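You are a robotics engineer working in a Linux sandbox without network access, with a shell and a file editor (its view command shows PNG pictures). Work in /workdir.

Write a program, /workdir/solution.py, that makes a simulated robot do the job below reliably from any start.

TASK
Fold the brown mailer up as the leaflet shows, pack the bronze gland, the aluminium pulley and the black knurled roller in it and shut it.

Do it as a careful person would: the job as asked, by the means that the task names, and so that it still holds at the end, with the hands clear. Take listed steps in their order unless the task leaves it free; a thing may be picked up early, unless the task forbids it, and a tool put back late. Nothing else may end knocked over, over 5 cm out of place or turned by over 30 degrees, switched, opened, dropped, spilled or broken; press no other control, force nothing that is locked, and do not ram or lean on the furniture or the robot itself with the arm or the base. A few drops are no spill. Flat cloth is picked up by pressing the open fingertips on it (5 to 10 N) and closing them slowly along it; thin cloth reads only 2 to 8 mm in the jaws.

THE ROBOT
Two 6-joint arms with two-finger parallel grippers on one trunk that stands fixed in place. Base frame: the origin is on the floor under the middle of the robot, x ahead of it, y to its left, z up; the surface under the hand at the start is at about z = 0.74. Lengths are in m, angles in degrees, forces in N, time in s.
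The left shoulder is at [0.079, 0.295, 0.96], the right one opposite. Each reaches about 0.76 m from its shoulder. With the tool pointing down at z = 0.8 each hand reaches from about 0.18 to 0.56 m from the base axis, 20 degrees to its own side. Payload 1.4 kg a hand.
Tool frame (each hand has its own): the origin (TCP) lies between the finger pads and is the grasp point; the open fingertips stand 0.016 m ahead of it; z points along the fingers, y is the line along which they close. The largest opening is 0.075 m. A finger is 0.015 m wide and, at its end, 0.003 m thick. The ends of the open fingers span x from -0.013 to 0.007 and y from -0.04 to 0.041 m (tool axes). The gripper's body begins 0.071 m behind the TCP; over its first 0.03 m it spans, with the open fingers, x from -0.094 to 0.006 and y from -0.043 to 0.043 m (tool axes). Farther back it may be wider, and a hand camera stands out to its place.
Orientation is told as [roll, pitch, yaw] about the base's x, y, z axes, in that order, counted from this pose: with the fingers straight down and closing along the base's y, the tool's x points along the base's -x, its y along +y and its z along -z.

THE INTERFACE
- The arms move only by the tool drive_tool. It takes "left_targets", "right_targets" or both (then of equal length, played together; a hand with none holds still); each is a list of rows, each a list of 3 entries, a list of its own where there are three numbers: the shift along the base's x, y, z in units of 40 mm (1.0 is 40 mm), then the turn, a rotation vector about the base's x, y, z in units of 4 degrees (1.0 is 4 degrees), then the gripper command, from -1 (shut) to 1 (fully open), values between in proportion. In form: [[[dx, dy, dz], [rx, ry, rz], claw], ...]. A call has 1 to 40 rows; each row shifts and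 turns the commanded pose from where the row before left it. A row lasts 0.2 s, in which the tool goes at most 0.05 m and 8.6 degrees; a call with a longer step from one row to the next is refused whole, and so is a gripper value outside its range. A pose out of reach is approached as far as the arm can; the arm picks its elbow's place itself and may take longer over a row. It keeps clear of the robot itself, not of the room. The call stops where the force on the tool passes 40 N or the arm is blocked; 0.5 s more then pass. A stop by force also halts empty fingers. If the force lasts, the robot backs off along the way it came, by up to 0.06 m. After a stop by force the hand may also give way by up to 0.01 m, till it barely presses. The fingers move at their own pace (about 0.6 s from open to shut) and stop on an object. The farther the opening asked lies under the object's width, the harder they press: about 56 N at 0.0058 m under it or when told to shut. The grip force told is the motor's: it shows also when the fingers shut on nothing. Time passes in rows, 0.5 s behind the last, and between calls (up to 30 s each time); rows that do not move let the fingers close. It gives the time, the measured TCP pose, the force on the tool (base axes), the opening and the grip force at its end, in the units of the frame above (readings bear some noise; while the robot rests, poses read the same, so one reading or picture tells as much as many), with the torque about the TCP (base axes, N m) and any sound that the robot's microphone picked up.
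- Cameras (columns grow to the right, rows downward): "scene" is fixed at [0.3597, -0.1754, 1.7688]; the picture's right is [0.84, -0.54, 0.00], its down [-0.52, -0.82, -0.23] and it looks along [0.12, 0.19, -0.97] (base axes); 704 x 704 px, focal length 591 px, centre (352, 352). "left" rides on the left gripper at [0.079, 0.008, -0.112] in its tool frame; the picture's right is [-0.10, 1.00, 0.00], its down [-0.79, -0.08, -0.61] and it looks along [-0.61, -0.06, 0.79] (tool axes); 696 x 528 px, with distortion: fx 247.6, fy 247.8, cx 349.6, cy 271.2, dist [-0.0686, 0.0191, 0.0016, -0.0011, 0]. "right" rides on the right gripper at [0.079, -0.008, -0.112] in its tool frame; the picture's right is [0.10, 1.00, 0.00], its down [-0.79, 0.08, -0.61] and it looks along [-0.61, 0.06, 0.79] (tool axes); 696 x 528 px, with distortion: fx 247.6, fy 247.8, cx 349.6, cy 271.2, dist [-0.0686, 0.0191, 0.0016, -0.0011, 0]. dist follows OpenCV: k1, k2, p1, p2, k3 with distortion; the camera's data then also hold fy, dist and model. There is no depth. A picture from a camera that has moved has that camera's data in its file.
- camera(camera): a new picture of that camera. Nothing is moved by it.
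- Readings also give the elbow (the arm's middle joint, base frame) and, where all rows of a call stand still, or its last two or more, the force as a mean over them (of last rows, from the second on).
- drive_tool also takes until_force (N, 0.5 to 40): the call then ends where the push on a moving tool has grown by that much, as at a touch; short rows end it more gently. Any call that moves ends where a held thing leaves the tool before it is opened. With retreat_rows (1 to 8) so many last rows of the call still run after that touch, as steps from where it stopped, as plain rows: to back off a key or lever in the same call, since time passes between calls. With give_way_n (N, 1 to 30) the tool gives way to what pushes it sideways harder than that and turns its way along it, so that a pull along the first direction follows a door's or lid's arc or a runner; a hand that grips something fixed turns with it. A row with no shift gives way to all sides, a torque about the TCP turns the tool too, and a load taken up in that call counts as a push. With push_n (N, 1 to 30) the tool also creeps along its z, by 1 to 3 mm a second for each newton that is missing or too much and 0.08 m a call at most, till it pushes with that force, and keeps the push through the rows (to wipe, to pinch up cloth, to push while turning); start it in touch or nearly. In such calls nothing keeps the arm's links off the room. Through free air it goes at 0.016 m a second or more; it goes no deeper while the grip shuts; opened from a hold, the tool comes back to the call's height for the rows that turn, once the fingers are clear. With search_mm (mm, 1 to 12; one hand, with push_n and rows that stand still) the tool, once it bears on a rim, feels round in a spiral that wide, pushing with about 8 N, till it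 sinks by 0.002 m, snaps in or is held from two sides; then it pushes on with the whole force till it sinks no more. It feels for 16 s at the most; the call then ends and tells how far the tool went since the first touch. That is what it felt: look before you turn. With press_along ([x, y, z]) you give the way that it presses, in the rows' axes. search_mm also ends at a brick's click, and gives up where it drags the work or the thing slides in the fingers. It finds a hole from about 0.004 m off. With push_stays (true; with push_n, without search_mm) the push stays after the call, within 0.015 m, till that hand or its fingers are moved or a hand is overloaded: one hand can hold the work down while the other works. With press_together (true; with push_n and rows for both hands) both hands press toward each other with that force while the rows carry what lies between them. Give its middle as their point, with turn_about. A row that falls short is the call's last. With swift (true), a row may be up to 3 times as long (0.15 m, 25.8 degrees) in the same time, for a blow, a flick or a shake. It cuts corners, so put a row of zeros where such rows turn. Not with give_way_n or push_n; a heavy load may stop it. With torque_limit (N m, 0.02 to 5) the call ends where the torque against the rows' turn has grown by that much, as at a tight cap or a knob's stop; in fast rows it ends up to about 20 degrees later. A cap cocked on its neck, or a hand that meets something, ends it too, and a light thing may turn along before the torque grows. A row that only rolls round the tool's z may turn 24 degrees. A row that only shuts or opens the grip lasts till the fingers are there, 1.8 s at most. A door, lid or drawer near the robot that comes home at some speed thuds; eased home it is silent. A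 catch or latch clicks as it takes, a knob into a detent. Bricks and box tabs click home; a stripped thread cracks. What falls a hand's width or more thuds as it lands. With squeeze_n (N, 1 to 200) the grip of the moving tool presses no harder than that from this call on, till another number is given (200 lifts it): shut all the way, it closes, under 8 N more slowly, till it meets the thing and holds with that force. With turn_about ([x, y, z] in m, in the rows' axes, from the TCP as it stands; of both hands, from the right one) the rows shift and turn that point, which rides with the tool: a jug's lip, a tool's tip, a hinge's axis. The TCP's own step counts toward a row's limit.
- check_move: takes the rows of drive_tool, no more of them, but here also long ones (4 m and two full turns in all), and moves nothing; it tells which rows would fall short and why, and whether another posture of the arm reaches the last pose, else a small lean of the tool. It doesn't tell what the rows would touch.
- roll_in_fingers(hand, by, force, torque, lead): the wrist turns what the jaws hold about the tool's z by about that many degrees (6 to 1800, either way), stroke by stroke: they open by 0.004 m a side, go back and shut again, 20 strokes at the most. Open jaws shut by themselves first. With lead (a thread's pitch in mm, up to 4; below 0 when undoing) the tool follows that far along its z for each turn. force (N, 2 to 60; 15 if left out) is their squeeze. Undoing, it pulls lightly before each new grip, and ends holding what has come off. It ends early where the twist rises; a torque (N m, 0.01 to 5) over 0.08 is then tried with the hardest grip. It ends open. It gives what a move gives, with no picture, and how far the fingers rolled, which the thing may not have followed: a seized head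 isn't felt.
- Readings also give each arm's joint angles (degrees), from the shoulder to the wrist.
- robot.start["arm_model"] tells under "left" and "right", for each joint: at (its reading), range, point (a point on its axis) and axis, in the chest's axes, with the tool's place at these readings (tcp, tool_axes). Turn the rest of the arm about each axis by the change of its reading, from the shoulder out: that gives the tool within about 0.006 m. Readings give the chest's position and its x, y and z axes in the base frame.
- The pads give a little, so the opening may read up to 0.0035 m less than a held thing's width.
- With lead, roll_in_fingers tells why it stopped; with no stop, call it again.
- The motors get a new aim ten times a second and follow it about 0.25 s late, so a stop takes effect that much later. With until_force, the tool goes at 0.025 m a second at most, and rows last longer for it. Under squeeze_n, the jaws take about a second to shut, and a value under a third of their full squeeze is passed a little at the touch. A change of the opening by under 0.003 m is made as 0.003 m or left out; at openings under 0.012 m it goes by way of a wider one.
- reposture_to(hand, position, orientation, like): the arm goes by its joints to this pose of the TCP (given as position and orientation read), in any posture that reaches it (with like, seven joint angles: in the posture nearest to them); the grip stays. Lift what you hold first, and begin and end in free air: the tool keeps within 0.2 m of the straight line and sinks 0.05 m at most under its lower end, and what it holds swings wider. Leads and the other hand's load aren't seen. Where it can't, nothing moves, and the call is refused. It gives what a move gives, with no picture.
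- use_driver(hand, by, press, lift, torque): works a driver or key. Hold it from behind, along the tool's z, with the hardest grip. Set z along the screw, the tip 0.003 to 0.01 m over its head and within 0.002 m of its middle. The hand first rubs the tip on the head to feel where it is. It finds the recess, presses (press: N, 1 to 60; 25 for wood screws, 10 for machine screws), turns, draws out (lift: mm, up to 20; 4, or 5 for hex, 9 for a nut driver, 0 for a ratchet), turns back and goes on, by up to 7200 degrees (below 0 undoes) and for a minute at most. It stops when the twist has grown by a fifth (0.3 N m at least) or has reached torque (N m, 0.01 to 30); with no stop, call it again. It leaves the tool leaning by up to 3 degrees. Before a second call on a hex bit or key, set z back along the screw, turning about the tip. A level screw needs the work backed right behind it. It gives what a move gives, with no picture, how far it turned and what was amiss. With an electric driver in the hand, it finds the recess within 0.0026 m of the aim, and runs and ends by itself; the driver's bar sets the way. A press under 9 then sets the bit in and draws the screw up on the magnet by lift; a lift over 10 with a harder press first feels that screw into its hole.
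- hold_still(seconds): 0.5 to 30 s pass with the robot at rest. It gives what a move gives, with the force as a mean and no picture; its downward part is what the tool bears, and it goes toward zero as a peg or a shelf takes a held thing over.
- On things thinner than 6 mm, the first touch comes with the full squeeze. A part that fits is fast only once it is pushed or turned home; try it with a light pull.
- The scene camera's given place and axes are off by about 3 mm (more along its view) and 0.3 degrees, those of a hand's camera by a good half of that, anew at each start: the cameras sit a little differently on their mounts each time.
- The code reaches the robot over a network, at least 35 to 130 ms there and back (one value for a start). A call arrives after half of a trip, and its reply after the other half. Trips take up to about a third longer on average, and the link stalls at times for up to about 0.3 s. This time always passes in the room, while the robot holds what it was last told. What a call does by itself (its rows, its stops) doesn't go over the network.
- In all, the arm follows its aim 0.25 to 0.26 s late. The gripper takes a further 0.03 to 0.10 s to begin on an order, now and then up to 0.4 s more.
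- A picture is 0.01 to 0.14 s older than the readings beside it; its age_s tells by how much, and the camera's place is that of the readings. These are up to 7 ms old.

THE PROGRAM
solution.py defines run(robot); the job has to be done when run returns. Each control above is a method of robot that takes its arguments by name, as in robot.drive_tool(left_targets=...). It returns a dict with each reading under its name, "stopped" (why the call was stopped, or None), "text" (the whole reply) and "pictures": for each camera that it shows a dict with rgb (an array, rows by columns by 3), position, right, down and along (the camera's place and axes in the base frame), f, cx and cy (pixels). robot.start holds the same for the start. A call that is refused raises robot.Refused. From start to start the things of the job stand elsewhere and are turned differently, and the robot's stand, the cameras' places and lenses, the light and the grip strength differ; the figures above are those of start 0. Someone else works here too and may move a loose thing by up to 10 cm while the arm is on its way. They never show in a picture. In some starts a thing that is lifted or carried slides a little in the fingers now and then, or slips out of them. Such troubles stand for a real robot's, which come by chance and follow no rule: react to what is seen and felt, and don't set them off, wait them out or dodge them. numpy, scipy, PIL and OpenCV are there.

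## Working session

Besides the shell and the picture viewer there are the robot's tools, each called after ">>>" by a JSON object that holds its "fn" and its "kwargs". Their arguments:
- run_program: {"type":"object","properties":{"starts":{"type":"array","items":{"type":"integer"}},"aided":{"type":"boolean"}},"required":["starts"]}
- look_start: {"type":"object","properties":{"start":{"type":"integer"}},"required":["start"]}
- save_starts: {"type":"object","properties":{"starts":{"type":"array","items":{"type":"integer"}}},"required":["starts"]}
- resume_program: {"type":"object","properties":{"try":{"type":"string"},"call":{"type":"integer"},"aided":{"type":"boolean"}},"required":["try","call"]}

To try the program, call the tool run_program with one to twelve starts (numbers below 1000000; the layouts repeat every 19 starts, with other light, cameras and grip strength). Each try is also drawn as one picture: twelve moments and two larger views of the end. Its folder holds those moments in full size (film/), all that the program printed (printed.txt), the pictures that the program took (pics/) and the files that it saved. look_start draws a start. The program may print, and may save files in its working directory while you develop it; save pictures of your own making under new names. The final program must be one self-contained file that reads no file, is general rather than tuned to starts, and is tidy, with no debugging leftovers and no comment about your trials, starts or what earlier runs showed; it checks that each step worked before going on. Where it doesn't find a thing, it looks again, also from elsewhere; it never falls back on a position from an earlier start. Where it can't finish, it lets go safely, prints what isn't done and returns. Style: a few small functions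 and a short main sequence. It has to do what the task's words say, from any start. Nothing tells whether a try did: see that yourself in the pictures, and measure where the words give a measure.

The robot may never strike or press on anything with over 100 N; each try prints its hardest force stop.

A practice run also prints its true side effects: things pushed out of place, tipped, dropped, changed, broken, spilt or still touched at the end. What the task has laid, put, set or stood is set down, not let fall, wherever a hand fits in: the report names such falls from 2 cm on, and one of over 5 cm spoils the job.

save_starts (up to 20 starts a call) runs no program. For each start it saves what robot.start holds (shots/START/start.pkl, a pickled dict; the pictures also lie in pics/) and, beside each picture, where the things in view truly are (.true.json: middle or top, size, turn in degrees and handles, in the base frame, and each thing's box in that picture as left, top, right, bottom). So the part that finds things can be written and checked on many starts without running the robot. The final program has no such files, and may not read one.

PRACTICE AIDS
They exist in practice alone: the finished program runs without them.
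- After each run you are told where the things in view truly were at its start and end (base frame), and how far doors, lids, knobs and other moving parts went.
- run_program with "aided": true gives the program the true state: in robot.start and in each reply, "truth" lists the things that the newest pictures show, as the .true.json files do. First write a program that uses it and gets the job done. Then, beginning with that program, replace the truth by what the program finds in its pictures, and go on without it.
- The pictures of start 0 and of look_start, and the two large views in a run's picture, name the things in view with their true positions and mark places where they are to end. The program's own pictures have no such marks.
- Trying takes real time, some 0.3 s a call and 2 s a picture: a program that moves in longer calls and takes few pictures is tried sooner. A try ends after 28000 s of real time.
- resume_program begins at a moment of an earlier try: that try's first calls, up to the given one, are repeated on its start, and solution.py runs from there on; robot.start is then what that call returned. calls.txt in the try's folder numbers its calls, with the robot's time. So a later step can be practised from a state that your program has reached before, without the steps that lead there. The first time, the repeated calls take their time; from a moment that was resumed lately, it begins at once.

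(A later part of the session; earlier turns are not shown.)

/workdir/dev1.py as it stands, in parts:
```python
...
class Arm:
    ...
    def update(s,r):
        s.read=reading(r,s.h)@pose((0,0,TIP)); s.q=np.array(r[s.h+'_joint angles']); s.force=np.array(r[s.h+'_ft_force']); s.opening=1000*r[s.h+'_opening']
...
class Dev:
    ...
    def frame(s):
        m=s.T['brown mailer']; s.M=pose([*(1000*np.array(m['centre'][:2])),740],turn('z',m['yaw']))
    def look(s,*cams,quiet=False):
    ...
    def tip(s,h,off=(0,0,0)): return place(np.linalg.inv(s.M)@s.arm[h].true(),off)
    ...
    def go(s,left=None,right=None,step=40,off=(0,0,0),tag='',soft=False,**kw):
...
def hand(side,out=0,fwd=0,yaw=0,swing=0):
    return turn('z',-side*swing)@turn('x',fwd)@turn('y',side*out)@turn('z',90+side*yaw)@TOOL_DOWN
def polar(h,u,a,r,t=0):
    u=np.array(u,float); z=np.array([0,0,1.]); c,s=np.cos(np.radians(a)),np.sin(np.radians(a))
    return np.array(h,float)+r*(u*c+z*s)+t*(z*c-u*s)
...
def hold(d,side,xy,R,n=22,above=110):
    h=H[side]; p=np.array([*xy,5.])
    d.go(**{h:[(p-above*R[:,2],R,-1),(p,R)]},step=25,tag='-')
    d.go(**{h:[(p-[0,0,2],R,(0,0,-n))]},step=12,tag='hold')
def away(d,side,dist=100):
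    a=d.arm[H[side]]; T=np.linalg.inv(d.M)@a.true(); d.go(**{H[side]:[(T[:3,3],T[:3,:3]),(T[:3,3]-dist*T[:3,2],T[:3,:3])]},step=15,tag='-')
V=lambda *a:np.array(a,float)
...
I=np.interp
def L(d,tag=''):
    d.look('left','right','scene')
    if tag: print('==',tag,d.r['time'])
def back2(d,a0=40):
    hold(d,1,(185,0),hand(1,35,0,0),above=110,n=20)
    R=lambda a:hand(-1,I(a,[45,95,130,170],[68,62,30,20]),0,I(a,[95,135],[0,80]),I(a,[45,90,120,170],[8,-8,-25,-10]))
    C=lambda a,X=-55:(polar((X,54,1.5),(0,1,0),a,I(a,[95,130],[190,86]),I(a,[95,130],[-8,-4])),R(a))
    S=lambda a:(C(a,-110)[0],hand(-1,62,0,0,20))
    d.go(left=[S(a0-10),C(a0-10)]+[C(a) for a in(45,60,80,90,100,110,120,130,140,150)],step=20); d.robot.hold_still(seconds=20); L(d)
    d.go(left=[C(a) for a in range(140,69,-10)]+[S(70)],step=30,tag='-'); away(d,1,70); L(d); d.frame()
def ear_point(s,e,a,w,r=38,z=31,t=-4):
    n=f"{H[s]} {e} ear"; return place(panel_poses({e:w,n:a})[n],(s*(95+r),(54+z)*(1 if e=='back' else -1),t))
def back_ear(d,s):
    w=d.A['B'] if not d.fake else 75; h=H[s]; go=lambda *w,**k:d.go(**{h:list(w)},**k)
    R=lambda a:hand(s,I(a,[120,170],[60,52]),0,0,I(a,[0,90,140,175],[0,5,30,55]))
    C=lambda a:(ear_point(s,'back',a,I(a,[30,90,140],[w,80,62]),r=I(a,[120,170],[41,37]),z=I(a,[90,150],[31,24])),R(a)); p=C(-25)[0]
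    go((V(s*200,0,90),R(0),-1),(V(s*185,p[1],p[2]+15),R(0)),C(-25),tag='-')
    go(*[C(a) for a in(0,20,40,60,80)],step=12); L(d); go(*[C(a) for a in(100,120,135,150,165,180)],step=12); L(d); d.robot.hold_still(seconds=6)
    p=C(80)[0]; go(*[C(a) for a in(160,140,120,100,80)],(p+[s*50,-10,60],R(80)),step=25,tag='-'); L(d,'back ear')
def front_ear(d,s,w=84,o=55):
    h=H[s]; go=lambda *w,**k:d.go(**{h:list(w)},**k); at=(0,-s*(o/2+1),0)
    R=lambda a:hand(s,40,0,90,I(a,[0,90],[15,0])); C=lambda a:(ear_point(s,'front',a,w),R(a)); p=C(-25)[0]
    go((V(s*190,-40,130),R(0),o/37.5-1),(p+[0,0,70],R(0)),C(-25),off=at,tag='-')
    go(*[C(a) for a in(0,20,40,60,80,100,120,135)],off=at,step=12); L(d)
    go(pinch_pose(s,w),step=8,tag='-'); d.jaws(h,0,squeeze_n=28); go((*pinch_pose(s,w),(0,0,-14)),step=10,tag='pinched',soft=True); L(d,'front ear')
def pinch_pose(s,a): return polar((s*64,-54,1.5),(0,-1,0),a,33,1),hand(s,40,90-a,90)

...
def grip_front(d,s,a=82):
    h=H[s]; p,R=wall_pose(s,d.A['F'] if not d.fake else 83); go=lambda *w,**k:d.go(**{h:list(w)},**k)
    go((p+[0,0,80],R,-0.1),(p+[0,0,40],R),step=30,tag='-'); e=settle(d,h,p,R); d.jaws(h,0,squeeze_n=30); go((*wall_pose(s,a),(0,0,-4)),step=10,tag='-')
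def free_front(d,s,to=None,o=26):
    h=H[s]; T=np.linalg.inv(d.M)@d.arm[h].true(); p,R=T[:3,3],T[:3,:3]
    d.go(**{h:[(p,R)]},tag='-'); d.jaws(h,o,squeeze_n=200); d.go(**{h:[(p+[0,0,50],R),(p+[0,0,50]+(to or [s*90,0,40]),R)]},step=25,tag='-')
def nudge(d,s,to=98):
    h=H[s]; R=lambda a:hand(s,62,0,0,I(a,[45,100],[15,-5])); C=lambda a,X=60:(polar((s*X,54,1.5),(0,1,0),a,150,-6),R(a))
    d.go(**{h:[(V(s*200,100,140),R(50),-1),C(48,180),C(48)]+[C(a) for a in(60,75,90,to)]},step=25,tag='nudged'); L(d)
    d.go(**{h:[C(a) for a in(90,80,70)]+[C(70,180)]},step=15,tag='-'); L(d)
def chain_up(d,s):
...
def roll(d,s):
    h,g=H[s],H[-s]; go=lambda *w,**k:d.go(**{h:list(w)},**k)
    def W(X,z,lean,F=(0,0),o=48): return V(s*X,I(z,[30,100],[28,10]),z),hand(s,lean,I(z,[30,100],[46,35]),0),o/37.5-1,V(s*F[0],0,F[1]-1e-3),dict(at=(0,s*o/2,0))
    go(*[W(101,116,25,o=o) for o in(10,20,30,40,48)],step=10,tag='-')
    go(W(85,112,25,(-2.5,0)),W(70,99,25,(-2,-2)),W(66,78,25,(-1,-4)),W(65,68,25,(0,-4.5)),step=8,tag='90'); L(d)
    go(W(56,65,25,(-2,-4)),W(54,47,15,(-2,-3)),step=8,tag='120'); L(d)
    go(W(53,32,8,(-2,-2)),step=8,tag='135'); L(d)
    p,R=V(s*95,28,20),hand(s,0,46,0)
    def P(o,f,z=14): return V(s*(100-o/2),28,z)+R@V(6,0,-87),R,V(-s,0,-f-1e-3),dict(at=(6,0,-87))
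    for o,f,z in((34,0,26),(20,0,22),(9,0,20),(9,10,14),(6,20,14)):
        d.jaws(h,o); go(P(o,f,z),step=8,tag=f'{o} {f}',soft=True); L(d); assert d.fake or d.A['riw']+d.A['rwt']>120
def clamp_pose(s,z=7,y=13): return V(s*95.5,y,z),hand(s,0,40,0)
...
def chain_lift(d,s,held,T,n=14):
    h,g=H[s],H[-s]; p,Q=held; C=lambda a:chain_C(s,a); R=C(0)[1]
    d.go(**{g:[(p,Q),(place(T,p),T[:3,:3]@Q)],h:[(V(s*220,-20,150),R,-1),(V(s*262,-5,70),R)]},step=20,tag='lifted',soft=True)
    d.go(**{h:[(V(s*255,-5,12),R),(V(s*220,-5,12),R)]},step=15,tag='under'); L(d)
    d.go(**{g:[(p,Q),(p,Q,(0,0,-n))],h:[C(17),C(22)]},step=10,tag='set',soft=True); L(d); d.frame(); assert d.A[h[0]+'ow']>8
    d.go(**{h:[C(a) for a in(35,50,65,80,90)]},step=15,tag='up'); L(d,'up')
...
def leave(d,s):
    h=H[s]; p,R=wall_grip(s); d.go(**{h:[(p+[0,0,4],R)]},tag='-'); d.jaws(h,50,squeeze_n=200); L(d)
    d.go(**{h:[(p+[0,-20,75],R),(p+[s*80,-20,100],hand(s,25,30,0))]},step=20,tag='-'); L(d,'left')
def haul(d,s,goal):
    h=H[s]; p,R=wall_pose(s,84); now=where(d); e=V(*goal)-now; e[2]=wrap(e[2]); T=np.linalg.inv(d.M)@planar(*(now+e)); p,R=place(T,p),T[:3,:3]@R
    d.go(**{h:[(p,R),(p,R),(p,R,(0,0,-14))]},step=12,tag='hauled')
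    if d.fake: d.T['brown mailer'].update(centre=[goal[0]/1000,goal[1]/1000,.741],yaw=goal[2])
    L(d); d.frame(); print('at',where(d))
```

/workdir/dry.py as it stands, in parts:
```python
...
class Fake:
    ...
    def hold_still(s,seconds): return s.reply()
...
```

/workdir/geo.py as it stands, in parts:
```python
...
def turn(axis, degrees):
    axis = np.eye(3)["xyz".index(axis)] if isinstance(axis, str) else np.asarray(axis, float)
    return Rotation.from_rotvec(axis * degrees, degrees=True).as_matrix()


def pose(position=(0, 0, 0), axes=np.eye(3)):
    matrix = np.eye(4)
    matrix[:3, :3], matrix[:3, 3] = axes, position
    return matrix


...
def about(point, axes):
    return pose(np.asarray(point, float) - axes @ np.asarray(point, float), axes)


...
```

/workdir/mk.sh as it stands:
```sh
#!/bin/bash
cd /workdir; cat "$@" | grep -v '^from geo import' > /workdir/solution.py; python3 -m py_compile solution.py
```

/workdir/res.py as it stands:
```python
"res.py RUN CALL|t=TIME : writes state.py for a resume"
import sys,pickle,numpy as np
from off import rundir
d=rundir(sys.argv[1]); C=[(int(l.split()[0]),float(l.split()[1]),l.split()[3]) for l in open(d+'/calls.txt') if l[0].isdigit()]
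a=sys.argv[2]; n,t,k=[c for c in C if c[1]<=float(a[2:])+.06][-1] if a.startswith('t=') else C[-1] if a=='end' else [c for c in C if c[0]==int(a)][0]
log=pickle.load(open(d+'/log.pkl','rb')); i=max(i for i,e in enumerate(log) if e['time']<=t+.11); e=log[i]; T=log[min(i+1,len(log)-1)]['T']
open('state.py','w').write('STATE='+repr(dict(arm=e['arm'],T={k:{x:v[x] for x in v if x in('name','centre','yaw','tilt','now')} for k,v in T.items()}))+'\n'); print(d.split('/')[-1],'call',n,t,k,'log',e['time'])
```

View /workdir/v/a.png

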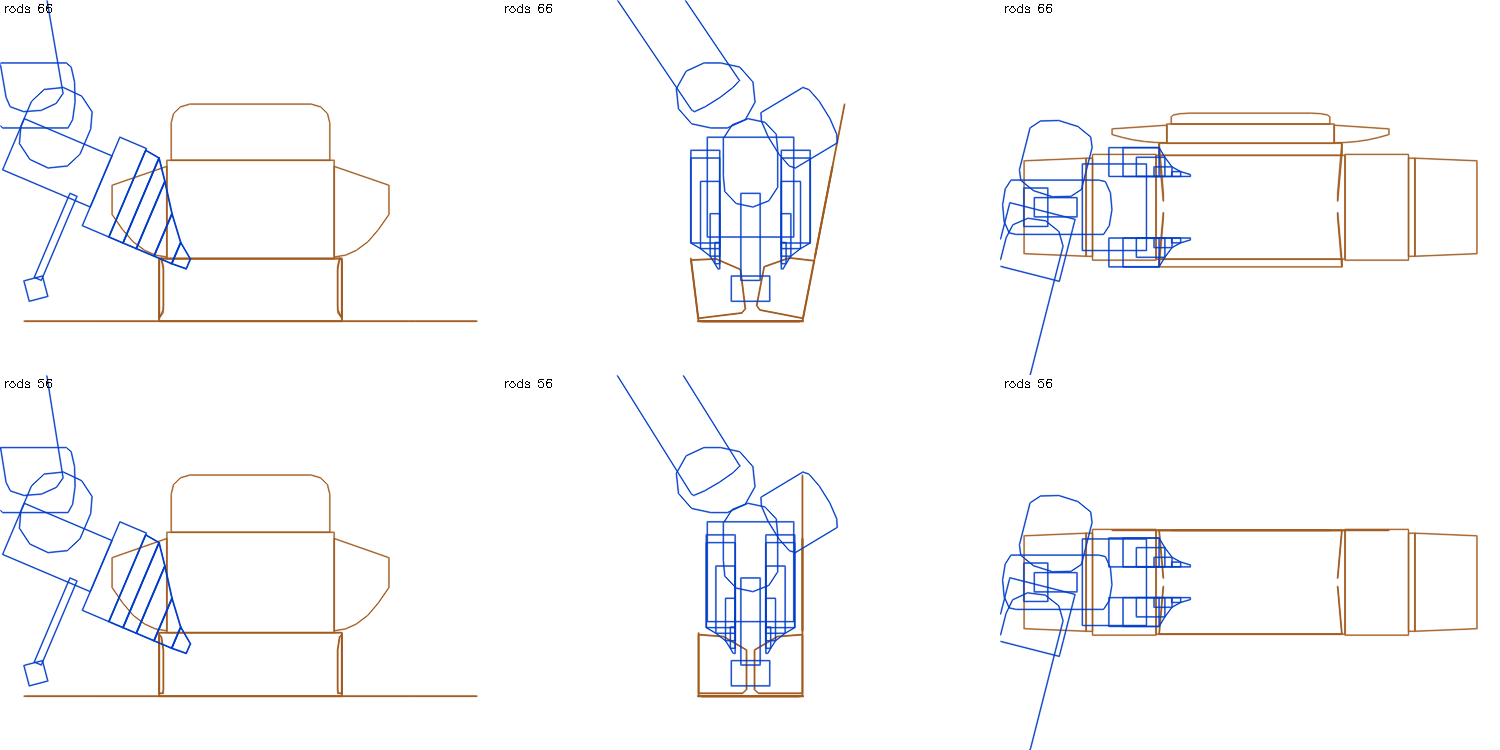

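>>> {"fn": "resume_program", "kwargs": {"try": "047_start10", "call": 121, "aided": true}}

```text
start 10: the program crashed; ended at 335 s after 123 calls; force stops 0; side effects: parts mailer left back ear is still touched; picture: runs/060_start10/film.png
truly, at the start (base frame, m): brown mailer middle [0.371, 0.037, 0.741], turned -101.0 degrees; bronze gland middle [0.336, 0.265, 0.748], turned -47.0 degrees; brown mailer inside top [0.375, 0.036, 0.743], turned -101.0 degrees; aluminium pulley middle [0.535, 0.243, 0.748], turned -148.0 degrees; black knurled roller middle [0.556, -0.235, 0.748], turned 101.0 degrees; brown mailer right outer wall middle [0.346, -0.092, 0.741], turned to -0.0 degrees (shut 90.0, open 0.0); brown mailer left front ear middle [0.31, 0.17, 0.741], turned to -0.0 degrees (shut 90.0, open 0.0); brown mailer right wall top middle [0.339, -0.128, 0.741], turned to 0.0 degrees (shut 90.0, open 0.0); brown mailer left outer wall middle [0.397, 0.166, 0.741], turned to -0.0 degrees (shut 90.0, open 0.0); brown mailer left wall top middle [0.404, 0.201, 0.741], turned to 0.0 degrees (shut 90.0, open 0.0); brown mailer right front ear middle [0.265, -0.064, 0.741], turned to -0.0 degrees (shut 90.0, open 0.0); brown mailer right inner wall middle [0.333, -0.163, 0.741], turned to 0.0 degrees (shut 90.0, open 0.0); brown mailer left inner wall middle [0.41, 0.236, 0.741], turned to 0.0 degrees (shut 90.0, open 0.0); brown mailer right back ear middle [0.433, -0.096, 0.741], turned to 0.0 degrees (shut 90.0, open 0.0); brown mailer left back ear middle [0.478, 0.137, 0.741], turned to 0.0 degrees (shut 90.0, open 0.0); brown mailer front wall middle [0.286, 0.053, 0.741], turned to 0.0 degrees (shut 90.0, open 0.0)
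truly, at the end (base frame, m): brown mailer middle [0.384, -0.01, 0.741], turned -87.0 degrees; bronze gland middle [0.351, 0.442, 0.748], turned -15.0 degrees; brown mailer inside top [0.388, -0.009, 0.743], turned -87.0 degrees; aluminium pulley middle [0.453, 0.438, 0.748], turned -122.0 degrees; black knurled roller middle [0.386, -0.437, 0.748], turned 72.0 degrees; brown mailer left back ear middle [0.41, 0.077, 0.772], turned to 114.9 degrees (shut 90.0, open 0.0); brown mailer left front ear middle [0.344, 0.078, 0.776], turned to 103.3 degrees (shut 90.0, open 0.0); brown mailer left lid wing middle [0.427, 0.104, 0.86], turned to 0.1 degrees (shut 90.0, open 0.0); brown mailer left outer wall middle [0.377, 0.122, 0.742], turned to 0.1 degrees (shut 90.0, open 0.0); brown mailer back wall middle [0.436, -0.007, 0.775], turned to 92.6 degrees (shut 90.0, open 0.0); brown mailer right lid wing middle [0.438, -0.118, 0.86], turned to 0.1 degrees (shut 90.0, open 0.0); brown mailer front wall middle [0.325, -0.012, 0.774], turned to 81.5 degrees (shut 90.0, open 0.0); brown mailer lid middle [0.432, -0.007, 0.86], turned to 0.0 degrees (shut 90.0, open 0.0); brown mailer left wall top middle [0.375, 0.158, 0.742], turned to 0.1 degrees (shut 90.0, open 0.0); brown mailer right inner wall middle [0.393, -0.19, 0.807], turned to 1.3 degrees (shut 90.0, open 0.0); brown mailer left inner wall middle [0.374, 0.194, 0.742], turned to 0.1 degrees (shut 90.0, open 0.0)
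truly, parts that move: brown mailer right outer wall turns from 90 (shut) to 0 (open) degrees: -0 at the start, -0 to 82.5 on the way, 37.8 at the end; brown mailer left front ear turns from 90 (shut) to 0 (open) degrees: -0 at the start, -0.9 to 172 on the way, 103.3 at the end; brown mailer right wall top turns from 90 (shut) to 0 (open) degrees: 0 at the start, -0.3 to 7.8 on the way, 1.2 at the end; brown mailer left outer wall turns from 90 (shut) to 0 (open) degrees: -0 at the start, -0 to 3.4 on the way, 0.1 at the end; brown mailer left wall top turns from 90 (shut) to 0 (open) degrees: 0 at the start, 0 to 0.1 on the way, 0.1 at the end; brown mailer right front ear turns from 90 (shut) to 0 (open) degrees: -0 at the start, -0.9 to 172 on the way, 102.8 at the end; brown mailer right inner wall turns from 90 (shut) to 0 (open) degrees: 0 at the start, 0 to 7 on the way, 1.3 at the end; brown mailer left inner wall turns from 90 (shut) to 0 (open) degrees: 0 at the start, 0 to 0.1 on the way, 0.1 at the end
=68
 r [60.4 54.3 20.4] F[ 1.5 -1.4  1.8] o0
  LOOK [0. 0.] -90.0 tilt 0 B=52 F=84 lbe=102 lfe=172 rbe=172
  LOOK [0. 0.] -90.0 tilt 0 F=84 lbe=102 lfe=172 rbe=102
== back ear 267.1
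 r [ 77.1 -24.2  34.5] F[ 2.2  1.3 -0.4] o55
  LOOK [0. 0.] -90.0 tilt 0 B=59 F=84 lbe=102 lfe=172 rbe=102 rfe=126
  jaws r 6.2 41.8 
pinched r [ 69.  -59.1  28.8] F[-0.9  2.1  6.1] o6
  LOOK [0. 0.] -90.0 tilt 0 F=84 lbe=102 lfe=172 rbe=102 rfe=172
== front ear 281.1
  jaws r 45.1 0.1 
  LOOK [0. 0.] -90.0 tilt 0 B=59 F=84 lbe=102 lfe=172 rfe=103
== ears 291.4
lifted l [-65.4 -46.9  61.9] F[ 0.8 -1.   0. ] o6 r [260.3  -6.9  71.2] F[-1.1 -0.3  0.3] o0
under r [222.6  -7.8   9.9] F[ 1.5  2.2 -1.7] o0
  LOOK [ 4. -1.] -90.0 tilt 16 B=60 F=82 lbe=102 lfe=172 low=3 rfe=103
set l [-67.8 -57.4  30. ] F[ 1.1  0.8 13. ] o6 r [212.9  -7.4  34.4] F[ 1.  -0.1 -1.5] o0
  LOOK [ 2. -1.] -91.0 tilt 0 F=86 lbe=102 lfe=172 rbe=102 rfe=103 riw=7 row=14 rwt=8
up r [106.7  -7.4 115.9] F[-0.4  1.   0.4] o0
  LOOK [0. 0.] -91.0 tilt 0 F=86 lbe=102 lfe=172 rbe=102 rfe=103 riw=6 row=82 rwt=7
== up 304.9
  LOOK [1. 0.] -91.0 tilt 0 B=60 F=86 lbe=102 lfe=172 rfe=103 riw=1 row=38 rwt=1
nudged r [ 62.4  42.6 150. ] F[0.2 3.5 0.4] o0
  LOOK [-0.  0.] -91.0 tilt 5 B=93 F=91 lbe=102 lfe=172 Lid=2 rbe=102 rwt=1
  LOOK [-0.  0.] -91.0 tilt 0 B=79 F=86 lbe=102 lfe=172 rbe=102 riw=1 rwt=1
  jaws l 45.4 0.2 
  LOOK [ 8. -5.] -87.0 tilt 0 lbe=102 lfe=104 Lid=1 rbe=102 riw=1 row=38 rwt=1
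== nudged 323.2
  LOOK [0. 0.] -87.0 tilt 0 B=78 F=80 lbe=102 lfe=104 Lid=1 riw=1 rwt=1
rods l [-62.6   8.5  59.5] F[ 0.2 -1.8 13. ] o63
  LOOK [0. 0.] -87.0 tilt 0 B=72 F=82 lbe=111 lfe=103 Lid=1 riw=1 rwt=1
  jaws l 48.2 0.0 
rods 48 l [-61.7   6.   58.4] F[-0.2 -2.3 14.1] o48
  LOOK [0. 0.] -87.0 tilt 0 B=81 F=82 lbe=113 lfe=103 riw=1 rwt=1
  jaws l 32.0 0.1 
rods 32 l [-60.6   1.9  54.9] F[-1.3 -3.8 15. ] o32
  LOOK [0. 0.] -87.0 tilt 0 B=93 F=82 lbe=115 lfe=103 riw=1
Traceback (most recent call last):
  File "solution.py", line 525, in run
    nudge(d,1); free_front(d,-1,o=45); L(d,'nudged'); d.frame(); rods(d,-1); d.frame(); assert d.fake or min(d.A['F'],d.A['B'])>84
                                                                                               ^^^^^^^^^^^^^^^^^^^^^^^^^^^^^^^^^^^
AssertionError
```

```bash
cd /workdir; sed -n 8,16p runs/047*/printed.txt | cut -c1-260; grep -n hold_still runs/047*/calls.txt; sed -n 60,72p runs/047*/calls.txt | tr '\n' ';'
```

```text
under l [ -54.  -104.3   11.9] F[-0.3 -1.  -0.9] o0
  LOOK [0. 0.] -162.0 tilt 0 F=25
hold r [-12.7  20.    0.4] F[ 1.9  2.1 21.8] o0
  LOOK [1. 3.] -163.0 tilt 0 F=16
  sw35 -11 [-2.1  0.5 -0.3] f3.9  sw50 2 [-1.6  0.4 -0.4] f4.2  sw65 6 [-0.9 -1.8  3.2] f5.4  sw80 1 [-0.6 -0.6  2.2] f5.6  sw95 -5 [ 1.6 -0.  -2.6] f4.5  sw110 -1 [ 0.3 -0.9 -3.2] f4.2  sw125 -1 [-0.1 -1.2 -2. ] f3.9  sw140 4 [-0.3 -0.8 -0.7] f4.7  sw147 7 [-
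  LOOK [0. 0.] -163.0 tilt 0 F=139 lfe=-8 rfe=-8
  LOOK [0. 0.] -163.0 tilt 0 F=140 lfe=-10 rfe=-10
  LOOK [0. 0.] -163.0 tilt 0 F=83
== front 113.0
69:69 106.0 s hold_still
116:116 188.9 s hold_still
60 79.8 s drive_tool;61 81.1 s drive_tool;62 82.1 s drive_tool;63 83.1 s drive_tool;64 84.2 s drive_tool;65 85.0 s drive_tool;66 85.1 s camera;67 85.2 s camera;68 85.3 s camera;69 106.0 s hold_still;70 106.1 s camera;71 106.2 s camera;72 106.3 s camera;
```

```bash
cd /workdir; cat > e.py <<'E'
def run(robot):
    d=Dev(robot,10)
    if d.fake: d.T['brown mailer'].update(centre=[.392,-.045,.741],yaw=-162); d.frame()
    R=lambda a:hand(-1,25,0,0,115)
    C=lambda a,f=0,r=0:(polar((-55,-54,1.5),(0,-1,0),a,r or 54,-3),R(a),polar((0,0,0),(0,-1,0),a,0,f))
    if d.fake: d.go(left=[C(140)],right=[(V(-15,15,5),hand(1,0,-25,90))])
    L(d); d.frame(); d.go(right=[(V(-15,15,5),hand(1,0,-25,90)),(V(-15,30,40),hand(1,0,-25,90)),(V(40,80,110),hand(1,0,-25,90))],step=20,tag='-'); a=140
    for f in(6,9,12,16,20,25,30):
        d.go(left=[C(a+3,f)],step=10,tag=f'f{f}'); d.look('left','scene'); a=d.A['F'] if not d.fake else a+3
        if a>165: break
    d.robot.hold_still(seconds=10); d.look('left','scene')
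    d.go(left=[C(a)[:2]]+[C(b)[:2] for b in range(int(a)-10,70,-15)]+[C(70,0,90)[:2]],step=20,tag='-'); L(d)
E
python3 res.py 047 68; ./mk.sh geo.py fit0.py cal.py dev1.py state.py e.py; python3 dry.py 10
```

```text
047_start10 call 68 85.3 camera log 85.0
dry ok 10 calls 16 scall 1 e.py:[6]  hands=-11@7/7 f2--body
call 2 e.py:[7]  hands=-11@1/9 f2--body
```

>>> {"fn": "resume_program", "kwargs": {"try": "047_start10", "call": 68, "aided": true}}

```text
start 10: the program ran to its end; ended at 111 s after 32 calls; force stops 0; side effects: none; picture: runs/061_start10/film.png
truly, at the start (base frame, m): brown mailer middle [0.371, 0.037, 0.741], turned -101.0 degrees; bronze gland middle [0.336, 0.265, 0.748], turned -47.0 degrees; brown mailer inside top [0.375, 0.036, 0.743], turned -101.0 degrees; aluminium pulley middle [0.535, 0.243, 0.748], turned -148.0 degrees; black knurled roller middle [0.556, -0.235, 0.748], turned 101.0 degrees; brown mailer right outer wall middle [0.346, -0.092, 0.741], turned to -0.0 degrees (shut 90.0, open 0.0); brown mailer left front ear middle [0.31, 0.17, 0.741], turned to -0.0 degrees (shut 90.0, open 0.0); brown mailer right wall top middle [0.339, -0.128, 0.741], turned to 0.0 degrees (shut 90.0, open 0.0); brown mailer left outer wall middle [0.397, 0.166, 0.741], turned to -0.0 degrees (shut 90.0, open 0.0); brown mailer left wall top middle [0.404, 0.201, 0.741], turned to 0.0 degrees (shut 90.0, open 0.0); brown mailer right front ear middle [0.265, -0.064, 0.741], turned to -0.0 degrees (shut 90.0, open 0.0); brown mailer right inner wall middle [0.333, -0.163, 0.741], turned to 0.0 degrees (shut 90.0, open 0.0); brown mailer left inner wall middle [0.41, 0.236, 0.741], turned to 0.0 degrees (shut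 90.0, open 0.0); brown mailer right back ear middle [0.433, -0.096, 0.741], turned to 0.0 degrees (shut 90.0, open 0.0); brown mailer left back ear middle [0.478, 0.137, 0.741], turned to 0.0 degrees (shut 90.0, open 0.0); brown mailer front wall middle [0.286, 0.053, 0.741], turned to 0.0 degrees (shut 90.0, open 0.0)
truly, at the end (base frame, m): brown mailer middle [0.398, -0.092, 0.742], turned -165.0 degrees; bronze gland middle [0.351, 0.442, 0.748], turned -15.0 degrees; brown mailer inside top [0.399, -0.096, 0.743], turned -165.0 degrees; aluminium pulley middle [0.453, 0.438, 0.748], turned -122.0 degrees; black knurled roller middle [0.386, -0.437, 0.748], turned 72.0 degrees; brown mailer front wall middle [0.384, -0.037, 0.774], turned to 84.0 degrees (shut 90.0, open 0.0); brown mailer left front ear middle [0.499, -0.007, 0.773], turned to -0.9 degrees (shut 90.0, open 0.0); brown mailer back wall middle [0.42, -0.177, 0.741], turned to -0.0 degrees (shut 90.0, open 0.0); brown mailer right back ear middle [0.305, -0.205, 0.742], turned to 0.0 degrees (shut 90.0, open 0.0); brown mailer right front ear middle [0.269, -0.067, 0.773], turned to -0.9 degrees (shut 90.0, open 0.0); brown mailer right outer wall middle [0.271, -0.126, 0.742], turned to 0.0 degrees (shut 90.0, open 0.0); brown mailer lid middle [0.442, -0.259, 0.741], turned to 0.0 degrees (shut 90.0, open 0.0); brown mailer left outer wall middle [0.526, -0.059, 0.742], turned to 0.0 degrees (shut 90.0, open 0.0); brown mailer right wall top middle [0.236, -0.135, 0.742], turned to 0.0 degrees (shut 90.0, open 0.0); brown mailer right lid wing middle [0.334, -0.287, 0.742], turned to 0.0 degrees (shut 90.0, open 0.0); brown mailer left back ear middle [0.535, -0.145, 0.742], turned to 0.0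 degrees (shut 90.0, open 0.0)
truly, parts that move: brown mailer right outer wall turns from 90 (shut) to 0 (open) degrees: -0 at the start, -0 to -0 on the way, 0 at the end; brown mailer left front ear turns from 90 (shut) to 0 (open) degrees: -0 at the start, -9.5 to -0 on the way, -0.9 at the end; brown mailer right wall top turns from 90 (shut) to 0 (open) degrees: 0 at the start, 0 to 0 on the way, 0 at the end; brown mailer left outer wall turns from 90 (shut) to 0 (open) degrees: -0 at the start, -0 to -0 on the way, 0 at the end; brown mailer left wall top turns from 90 (shut) to 0 (open) degrees: 0 at the start, 0 to 0 on the way, -0 at the end; brown mailer right front ear turns from 90 (shut) to 0 (open) degrees: -0 at the start, -9.5 to 0.1 on the way, -0.9 at the end; brown mailer right inner wall turns from 90 (shut) to 0 (open) degrees: 0 at the start, 0 to 0 on the way, 0 at the end; brown mailer left inner wall turns from 90 (shut) to 0 (open) degrees: 0 at the start, 0 to 0 on the way, 0 at the end
  LOOK [0. 0.] -163.0 tilt 0 F=139 lfe=-8 rfe=-8
f6 l [-54.1  -6.5  41.3] F[-0.5 -1.1  3.2] o0
  LOOK [1. 9.] -163.0 tilt 0 F=137 lfe=-4 rfe=-4
f9 l [-52.8  -2.   42.3] F[ 0.3 -2.   2.5] o0
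  LOOK [ 2. 15.] -164.0 tilt 0 F=135 lfe=-2 rfe=-2
f12 l [-52.1   2.7  42.2] F[ 0.3 -1.2  3.1] o0
  LOOK [ 2. 20.] -165.0 tilt 0 F=135 lfe=-2 rfe=-2
f16 l [-50.5   7.8  41.1] F[ 1.1 -1.5  2.6] o0
  LOOK [ 3. 24.] -165.0 tilt 0 F=136 lfe=-2 rfe=-2
f20 l [-48.6  15.7  39.5] F[-1.  -0.9  5.7] o0
  LOOK [ 5. 31.] -165.0 tilt 0 F=138 lfe=-3 rfe=-3
f25 l [-46.4  22.   37.7] F[ 0.1 -1.8  5.9] o0
  LOOK [ 6. 38.] -165.0 tilt 0 F=139 lfe=-5 rfe=-5
f30 l [-44.8  27.6  34.7] F[ 0.4 -5.1  9.1] o0
  LOOK [ 8. 43.] -165.0 tilt 0 F=141 lfe=-8 rfe=-8
  LOOK [ 8. 43.] -165.0 tilt 0 F=141 lfe=-10 rfe=-10
  LOOK [ 7. 44.] -165.0 tilt 0 F=84
```

```bash
cd /workdir; cat > e.py <<'E'
def run(robot):
    d=Dev(robot,10)
    if d.fake: d.T['brown mailer'].update(centre=[.392,-.045,.741],yaw=-162); d.frame()
    R=lambda a:hand(-1,25,0,0,115)
    C=lambda a,f=0,r=0:(polar((-55,-54,1.5),(0,-1,0),a,r or 54,-3),R(a),V(0,0.3*f,-f))
    if d.fake: d.go(left=[C(140)],right=[(V(-15,15,5),hand(1,0,-25,90))])
    L(d); d.frame(); a=140
    for f in(6,10,15,20,26,32):
        d.go(left=[C(a+2,f)],step=10,tag=f'f{f}',soft=True); d.look('left','scene'); a=d.A['F'] if not d.fake else a+3
        if a>165 or d.r['stopped']: break
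    d.robot.hold_still(seconds=10); d.look('left','scene')
    d.go(left=[C(a)[:2]]+[C(b)[:2] for b in range(int(a)-10,70,-15)]+[C(70,0,90)[:2]],step=20,tag='-'); L(d)
E
./mk.sh geo.py fit0.py cal.py dev1.py state.py e.py; python3 dry.py 10
```

```text
dry ok 8 calls 13 scall 1 e.py:[6]  hands=-11@7/7 f2--body
call 2 e.py:[9]  hands=-8@1/3 f2--f4+
call 3 e.py:[9]  hands=-8@1/2 f4--f4+
call 4 e.py:[9]  hands=-8@3/3 f4--f2+
call 5 e.py:[9]  hands=-7@1/3 f4--f2+
call 6 e.py:[9]  hands=-3@3/3 f4--f0+
OFFSET left [ -91.    64.5 -102.9] [  3.   -9.1 -32. ]
call 7 e.py:[9]  hands=-2@1/3 f4--f0+
call 8 e.py:[12]  hands=-14@7/16 f4--body
```

>>> {"fn": "resume_program", "kwargs": {"try": "047_start10", "call": 68, "aided": true}}

```text
start 10: the program ran to its end; ended at 110 s after 28 calls; force stops 0; side effects: parts mailer is still touched; picture: runs/062_start10/film.png
truly, at the start (base frame, m): brown mailer middle [0.371, 0.037, 0.741], turned -101.0 degrees; bronze gland middle [0.336, 0.265, 0.748], turned -47.0 degrees; brown mailer inside top [0.375, 0.036, 0.743], turned -101.0 degrees; aluminium pulley middle [0.535, 0.243, 0.748], turned -148.0 degrees; black knurled roller middle [0.556, -0.235, 0.748], turned 101.0 degrees; brown mailer right outer wall middle [0.346, -0.092, 0.741], turned to -0.0 degrees (shut 90.0, open 0.0); brown mailer left front ear middle [0.31, 0.17, 0.741], turned to -0.0 degrees (shut 90.0, open 0.0); brown mailer right wall top middle [0.339, -0.128, 0.741], turned to 0.0 degrees (shut 90.0, open 0.0); brown mailer left outer wall middle [0.397, 0.166, 0.741], turned to -0.0 degrees (shut 90.0, open 0.0); brown mailer left wall top middle [0.404, 0.201, 0.741], turned to 0.0 degrees (shut 90.0, open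 0.0); brown mailer right front ear middle [0.265, -0.064, 0.741], turned to -0.0 degrees (shut 90.0, open 0.0); brown mailer right inner wall middle [0.333, -0.163, 0.741], turned to 0.0 degrees (shut 90.0, open 0.0); brown mailer left inner wall middle [0.41, 0.236, 0.741], turned to 0.0 degrees (shut 90.0, open 0.0); brown mailer right back ear middle [0.433, -0.096, 0.741], turned to 0.0 degrees (shut 90.0, open 0.0); brown mailer left back ear middle [0.478, 0.137, 0.741], turned to 0.0 degrees (shut 90.0, open 0.0); brown mailer front wall middle [0.286, 0.053, 0.741], turned to 0.0 degrees (shut 90.0, open 0.0)
truly, at the end (base frame, m): brown mailer middle [0.392, -0.048, 0.741], turned -163.0 degrees; bronze gland middle [0.351, 0.442, 0.748], turned -15.0 degrees; brown mailer inside top [0.393, -0.052, 0.743], turned -163.0 degrees; aluminium pulley middle [0.453, 0.438, 0.748], turned -122.0 degrees; black knurled roller middle [0.386, -0.437, 0.748], turned 72.0 degrees; brown mailer back wall middle [0.418, -0.132, 0.741], turned to -0.0 degrees (shut 90.0, open 0.0); brown mailer front wall middle [0.377, -0.001, 0.774], turned to 97.1 degrees (shut 90.0, open 0.0); brown mailer left front ear middle [0.479, 0.048, 0.775], turned to -45.2 degrees (shut 90.0, open 0.0); brown mailer left outer wall middle [0.518, -0.01, 0.742], turned to 0.0 degrees (shut 90.0, open 0.0); brown mailer left back ear middle [0.531, -0.095, 0.742], turned to 0.0 degrees (shut 90.0, open 0.0); brown mailer right back ear middle [0.304, -0.165, 0.742], turned to 0.0 degrees (shut 90.0, open 0.0); brown mailer right outer wall middle [0.266, -0.087, 0.741], turned to 0.0 degrees (shut 90.0, open 0.0); brown mailer lid middle [0.443, -0.213, 0.742], turned to 0.3 degrees (shut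 90.0, open 0.0); brown mailer left wall top middle [0.552, 0.001, 0.742], turned to -0.0 degrees (shut 90.0, open 0.0); brown mailer right front ear middle [0.266, -0.017, 0.775], turned to -45.2 degrees (shut 90.0, open 0.0); brown mailer left lid wing middle [0.549, -0.18, 0.742], turned to 0.0 degrees (shut 90.0, open 0.0)
truly, parts that move: brown mailer right outer wall turns from 90 (shut) to 0 (open) degrees: -0 at the start, -0 to -0 on the way, 0 at the end; brown mailer left front ear turns from 90 (shut) to 0 (open) degrees: -0 at the start, -78.9 to -0 on the way, -45.2 at the end; brown mailer right wall top turns from 90 (shut) to 0 (open) degrees: 0 at the start, 0 to 0 on the way, 0 at the end; brown mailer left outer wall turns from 90 (shut) to 0 (open) degrees: -0 at the start, -0 to -0 on the way, 0 at the end; brown mailer left wall top turns from 90 (shut) to 0 (open) degrees: 0 at the start, 0 to 0 on the way, -0 at the end; brown mailer right front ear turns from 90 (shut) to 0 (open) degrees: -0 at the start, -78.9 to -0 on the way, -45.2 at the end; brown mailer right inner wall turns from 90 (shut) to 0 (open) degrees: 0 at the start, 0 to 0 on the way, 0 at the end; brown mailer left inner wall turns from 90 (shut) to 0 (open) degrees: 0 at the start, 0 to 0 on the way, 0 at the end
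  LOOK [0. 0.] -163.0 tilt 0 F=139 lfe=-8 rfe=-8
f6 l [-54.5 -14.3  37.9] F[-0.6 -1.8  7.4] o0
  LOOK [0. 0.] -163.0 tilt 0 F=140 lfe=-11 rfe=-11
f10 l [-54.2 -14.1  36.6] F[-2.  -1.9  8.7] o0
  LOOK [0. 0.] -163.0 tilt 0 F=142 lfe=-14 rfe=-14
f15 l [-53.8 -13.2  34. ] F[-0.5 -1.5 11.9] o0
  LOOK [0. 0.] -163.0 tilt 0 F=144 lfe=-19 rfe=-19
f20 l [-52.7 -11.2  28.5] F[-1.2 -3.8 14.8] o0
  LOOK [0. 0.] -163.0 tilt 0 F=150 lfe=-36 rfe=-36
f26 l [-52.1  -7.3  17.6] F[-0.5 -2.4 19.8] o0
  LOOK [0. 0.] -163.0 tilt 0 F=161 lfe=-77 rfe=-77
OFFSET left [ -91.9   65.7 -104.2] [  2.8  -9.2 -32. ]
f32 l [-49.   -8.8  10.1] F[ 0.1 -9.6 27. ] o0
  LOOK [0. 0.] -163.0 tilt 0 F=162 lfe=-79 rfe=-79
  LOOK [0. 0.] -163.0 tilt 0 F=162 lfe=-79 rfe=-79
  LOOK [0. 0.] -163.0 tilt 0 F=97 lfe=-45 rfe=-45
```

```bash
cd /workdir
python3 - <<'E'
s=open('dev1.py').read()
a=s.index("def back2"); b=s.index("def ear_point")
s=s[:a]+'''def overfold(d,h,C,u,target,dwell):
    f=5; a=135
    for k in range(9):
        d.go(**{h:[(*C(a+3),V(0,-0.25*u*f,-f))]},step=10,tag='-'); t=d.tip(h); a=183-np.degrees(np.arctan2(t[2]-1.5,54-u*t[1])); print(f'  f{f:.0f} a{a:.0f}',end='')
        if a>target-1 or f>=27 or d.fake and k>3: break
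        f+=np.clip(0.5*(target-a),1.5,5)
    print(); L(d); d.robot.hold_still(seconds=dwell); L(d); return min(a,160)
def back2(d,a0=40,target=157):
    hold(d,1,(185,0),hand(1,35,0,0),above=110,n=20)
    R=lambda a:hand(-1,I(a,[45,95,130,170],[68,62,30,20]),0,I(a,[95,135],[0,80]),I(a,[45,90,120,170],[8,-8,-25,-10]))
    C=lambda a,X=-55:(polar((X,54,1.5),(0,1,0),a,I(a,[95,130],[190,56]),I(a,[95,130],[-8,-3])),R(a))
    S=lambda a:(C(a,-110)[0],hand(-1,62,0,0,20))
    d.go(left=[S(a0-10),C(a0-10)]+[C(a) for a in(45,60,80,90,100,110,120,130,138)],step=20); L(d)
    a=overfold(d,'left',C,1,target,10)
    d.go(left=[C(a)]+[C(a) for a in range(140,79,-10)]+[C(76),S(76)],step=25,tag='-'); away(d,1,70); L(d,'back2'); d.frame()
'''+s[b:]
s=s.replace("go((V(s*200,0,90),R(0),-1),(V(s*185,p[1],p[2]+15),R(0)),C(-25),tag='-')","go((V(s*220,20,100),R(0),-1),(V(s*190,112,50),R(0)),(V(s*130,112,31),R(0)),(V(s*134,80,31),R(0)),step=25,tag='-')")
s=s.replace("C=lambda a:(ear_point(s,'back',a,I(a,[30,90,140],[w,80,62])","C=lambda a:(ear_point(s,'back',a,I(a,[30,90,140],[w,min(w,89),72])")
s=s.replace("def nudge(d,s,to=98):","def nudge(d,s,to=98,frm=60):").replace("C(48,180),C(48)]+[C(a) for a in(60,75,90,to)]","C(frm,180),C(frm)]+[C(a) for a in(75,90,to)]").replace("[C(a) for a in(90,80,70)]+[C(70,180)]","[C(a) for a in(90,80,75)]+[C(75,180)]")
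s=s.replace("; assert d.fake or d.A['riw']+d.A['rwt']>120","; assert d.fake or d.A[h[0]+'iw']+d.A[h[0]+'wt']>120")
open('dev1.py','w').write(s)
E
cat > e.py <<'E'
def run(robot):
    d=Dev(robot,10)
    if d.fake: d.T['brown mailer'].update(centre=[.365,.033,.741],yaw=-91); d.frame(); d.go(left=[(V(-200,0,150),hand(-1,30,0,40))],right=[(V(40,-60,130),hand(1,10,0,90))])
    L(d); d.frame(); back2(d)
    d.go(right=[(V(120,-60,170),hand(1,35,0,90))],left=[(V(-220,0,150),hand(-1,50,0,0))],tag='-')
    grip_front(d,1,84); haul(d,1,(392,0,-90)); back_ear(d,-1); assert d.A['lbe']>55; d.frame(); front_ear(d,-1); free_front(d,1); d.frame(); back_ear(d,1); d.frame(); front_ear(d,1); d.robot.hold_still(seconds=5); free_front(d,1,o=45); L(d,'ears'); d.frame()
    nudge(d,1); d.frame()
    chain_lift(d,1,pinch_pose(-1,90),pose((0,0,10))@about((0,54,0),turn('x',-9)@turn('y',-3))); assert d.fake or min(d.A['F'],d.A['B'])>84
    roll(d,1); L(d,'first'); leave(d,1)
E
python3 res.py 047 t=154.9; ./mk.sh geo.py fit0.py cal.py dev1.py state.py e.py; python3 dry.py 10
```

```text
047_start10 call 109 154.9 drive_tool log 154.9
dry ok 61 calls 136 s
```

>>> {"fn": "resume_program", "kwargs": {"try": "047_start10", "call": 109, "aided": true}}

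```text
start 10: the program crashed; ended at 231 s after 51 calls; force stops 0; side effects: parts mailer front is still touched; picture: runs/063_start10/film.png
truly, at the start (base frame, m): brown mailer middle [0.371, 0.037, 0.741], turned -101.0 degrees; bronze gland middle [0.336, 0.265, 0.748], turned -47.0 degrees; brown mailer inside top [0.375, 0.036, 0.743], turned -101.0 degrees; aluminium pulley middle [0.535, 0.243, 0.748], turned -148.0 degrees; black knurled roller middle [0.556, -0.235, 0.748], turned 101.0 degrees; brown mailer right outer wall middle [0.346, -0.092, 0.741], turned to -0.0 degrees (shut 90.0, open 0.0); brown mailer left front ear middle [0.31, 0.17, 0.741], turned to -0.0 degrees (shut 90.0, open 0.0); brown mailer right wall top middle [0.339, -0.128, 0.741], turned to 0.0 degrees (shut 90.0, open 0.0); brown mailer left outer wall middle [0.397, 0.166, 0.741], turned to -0.0 degrees (shut 90.0, open 0.0); brown mailer left wall top middle [0.404, 0.201, 0.741], turned to 0.0 degrees (shut 90.0, open 0.0); brown mailer right front ear middle [0.265, -0.064, 0.741], turned to -0.0 degrees (shut 90.0, open 0.0); brown mailer right inner wall middle [0.333, -0.163, 0.741], turned to 0.0 degrees (shut 90.0, open 0.0); brown mailer left inner wall middle [0.41, 0.236, 0.741], turned to 0.0 degrees (shut 90.0, open 0.0); brown mailer right back ear middle [0.433, -0.096, 0.741], turned to 0.0 degrees (shut 90.0, open 0.0); brown mailer left back ear middle [0.478, 0.137, 0.741], turned to 0.0 degrees (shut 90.0, open 0.0); brown mailer front wall middle [0.286, 0.053, 0.741], turned to 0.0 degrees (shut 90.0, open 0.0)
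truly, at the end (base frame, m): brown mailer middle [0.383, -0.006, 0.742], turned -90.0 degrees; bronze gland middle [0.351, 0.442, 0.748], turned -15.0 degrees; brown mailer inside top [0.387, -0.006, 0.743], turned -90.0 degrees; aluminium pulley middle [0.453, 0.438, 0.748], turned -122.0 degrees; black knurled roller middle [0.386, -0.437, 0.748], turned 72.0 degrees; brown mailer front wall middle [0.326, -0.006, 0.774], turned to 84.9 degrees (shut 90.0, open 0.0); brown mailer right front ear middle [0.326, -0.125, 0.773], turned to -0.9 degrees (shut 90.0, open 0.0); brown mailer left lid wing middle [0.457, 0.105, 0.858], turned to -0.2 degrees (shut 90.0, open 0.0); brown mailer left wall top middle [0.384, 0.162, 0.742], turned to 0.0 degrees (shut 90.0, open 0.0); brown mailer left front ear middle [0.326, 0.113, 0.773], turned to -0.9 degrees (shut 90.0, open 0.0); brown mailer left inner wall middle [0.384, 0.198, 0.743], turned to 0.0 degrees (shut 90.0, open 0.0); brown mailer left outer wall middle [0.384, 0.126, 0.742], turned to 0.7 degrees (shut 90.0, open 0.0); brown mailer right outer wall middle [0.383, -0.137, 0.742], turned to 0.0 degrees (shut 90.0, open 0.0); brown mailer left back ear middle [0.458, 0.107, 0.77], turned to -40.5 degrees (shut 90.0, open 0.0); brown mailer back wall middle [0.443, -0.006, 0.774], turned to 80.7 degrees (shut 90.0, open 0.0); brown mailer right wall top middle [0.383, -0.174, 0.742], turned to -0.3 degrees (shut 90.0, open 0.0)
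truly, parts that move: brown mailer right outer wall turns from 90 (shut) to 0 (open) degrees: -0 at the start, -0.3 to 2.2 on the way, 0 at the end; brown mailer left front ear turns from 90 (shut) to 0 (open) degrees: -0 at the start, -0.9 to -0 on the way, -0.9 at the end; brown mailer right wall top turns from 90 (shut) to 0 (open) degrees: 0 at the start, -0.3 to 0.1 on the way, -0.3 at the end; brown mailer left outer wall turns from 90 (shut) to 0 (open) degrees: -0 at the start, -0 to 0.7 on the way, 0.7 at the end; brown mailer left wall top turns from 90 (shut) to 0 (open) degrees: 0 at the start, 0 to 0 on the way, 0 at the end; brown mailer right front ear turns from 90 (shut) to 0 (open) degrees: -0 at the start, -0.9 to -0 on the way, -0.9 at the end; brown mailer right inner wall turns from 90 (shut) to 0 (open) degrees: 0 at the start, 0 to 0.3 on the way, 0.3 at the end; brown mailer left inner wall turns from 90 (shut) to 0 (open) degrees: 0 at the start, 0 to 0 on the way, 0 at the end
  LOOK [ 0. -0.] -93.0 tilt 0 B=34 F=83 rbe=1
hold r [190.   -1.8  -0.5] F[ 1.5 -1.3 21.1] o0
 l [-52.   17.5  49.8] F[0.2 2.7 1.9] o0
  LOOK [ 0. -0.] -93.0 tilt 0 B=124 F=83
  f5 a134  f10 a139  f15 a144  f20 a150  f23 a154  f25 a156
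  LOOK [ 0. -0.] -93.0 tilt 0 B=149 F=83 lbe=-28 rbe=-28
  LOOK [ 0. -1.] -93.0 tilt 0 B=161 F=57 lbe=-74 Lid=-6 rbe=-74
  LOOK [ 0. -1.] -93.0 tilt 0 B=98 lbe=-41 rbe=-41
== back2 195.7
  jaws r 2.2 32.3 
hauled r [ 79.2 -34.8  34.7] F[-0.7  0.8  9.2] o2
  LOOK [36. 23.] -90.0 tilt 0 B=94 F=85 rbe=-40
at [383.  -6. -90.]
 l [-105.5   13.4   31.9] F[-0.1  1.2 -1.2] o0
  LOOK [0. 0.] -90.0 tilt 0 B=94 F=85 lbe=-40
 l [-56.2  50.2  22.9] F[-0.8  0.4  0.9] o0
  LOOK [0. 0.] -90.0 tilt 0 B=81 F=85 lbe=-40
  LOOK [0. 0.] -90.0 tilt 0 B=81 F=85 lbe=-40
== back ear 230.1
Traceback (most recent call last):
  File "solution.py", line 531, in run
    grip_front(d,1,84); haul(d,1,(392,0,-90)); back_ear(d,-1); assert d.A['lbe']>55; d.frame(); front_ear(d,-1); free_front(d,1); d.frame(); back_ear(d,1); d.frame(); front_ear(d,1); d.robot.hold_still(seconds=5); free_front(d,1,o=45); L(d,'ears'); d.frame()
                                                                      ^^^^^^^^^^^^^
AssertionError
```

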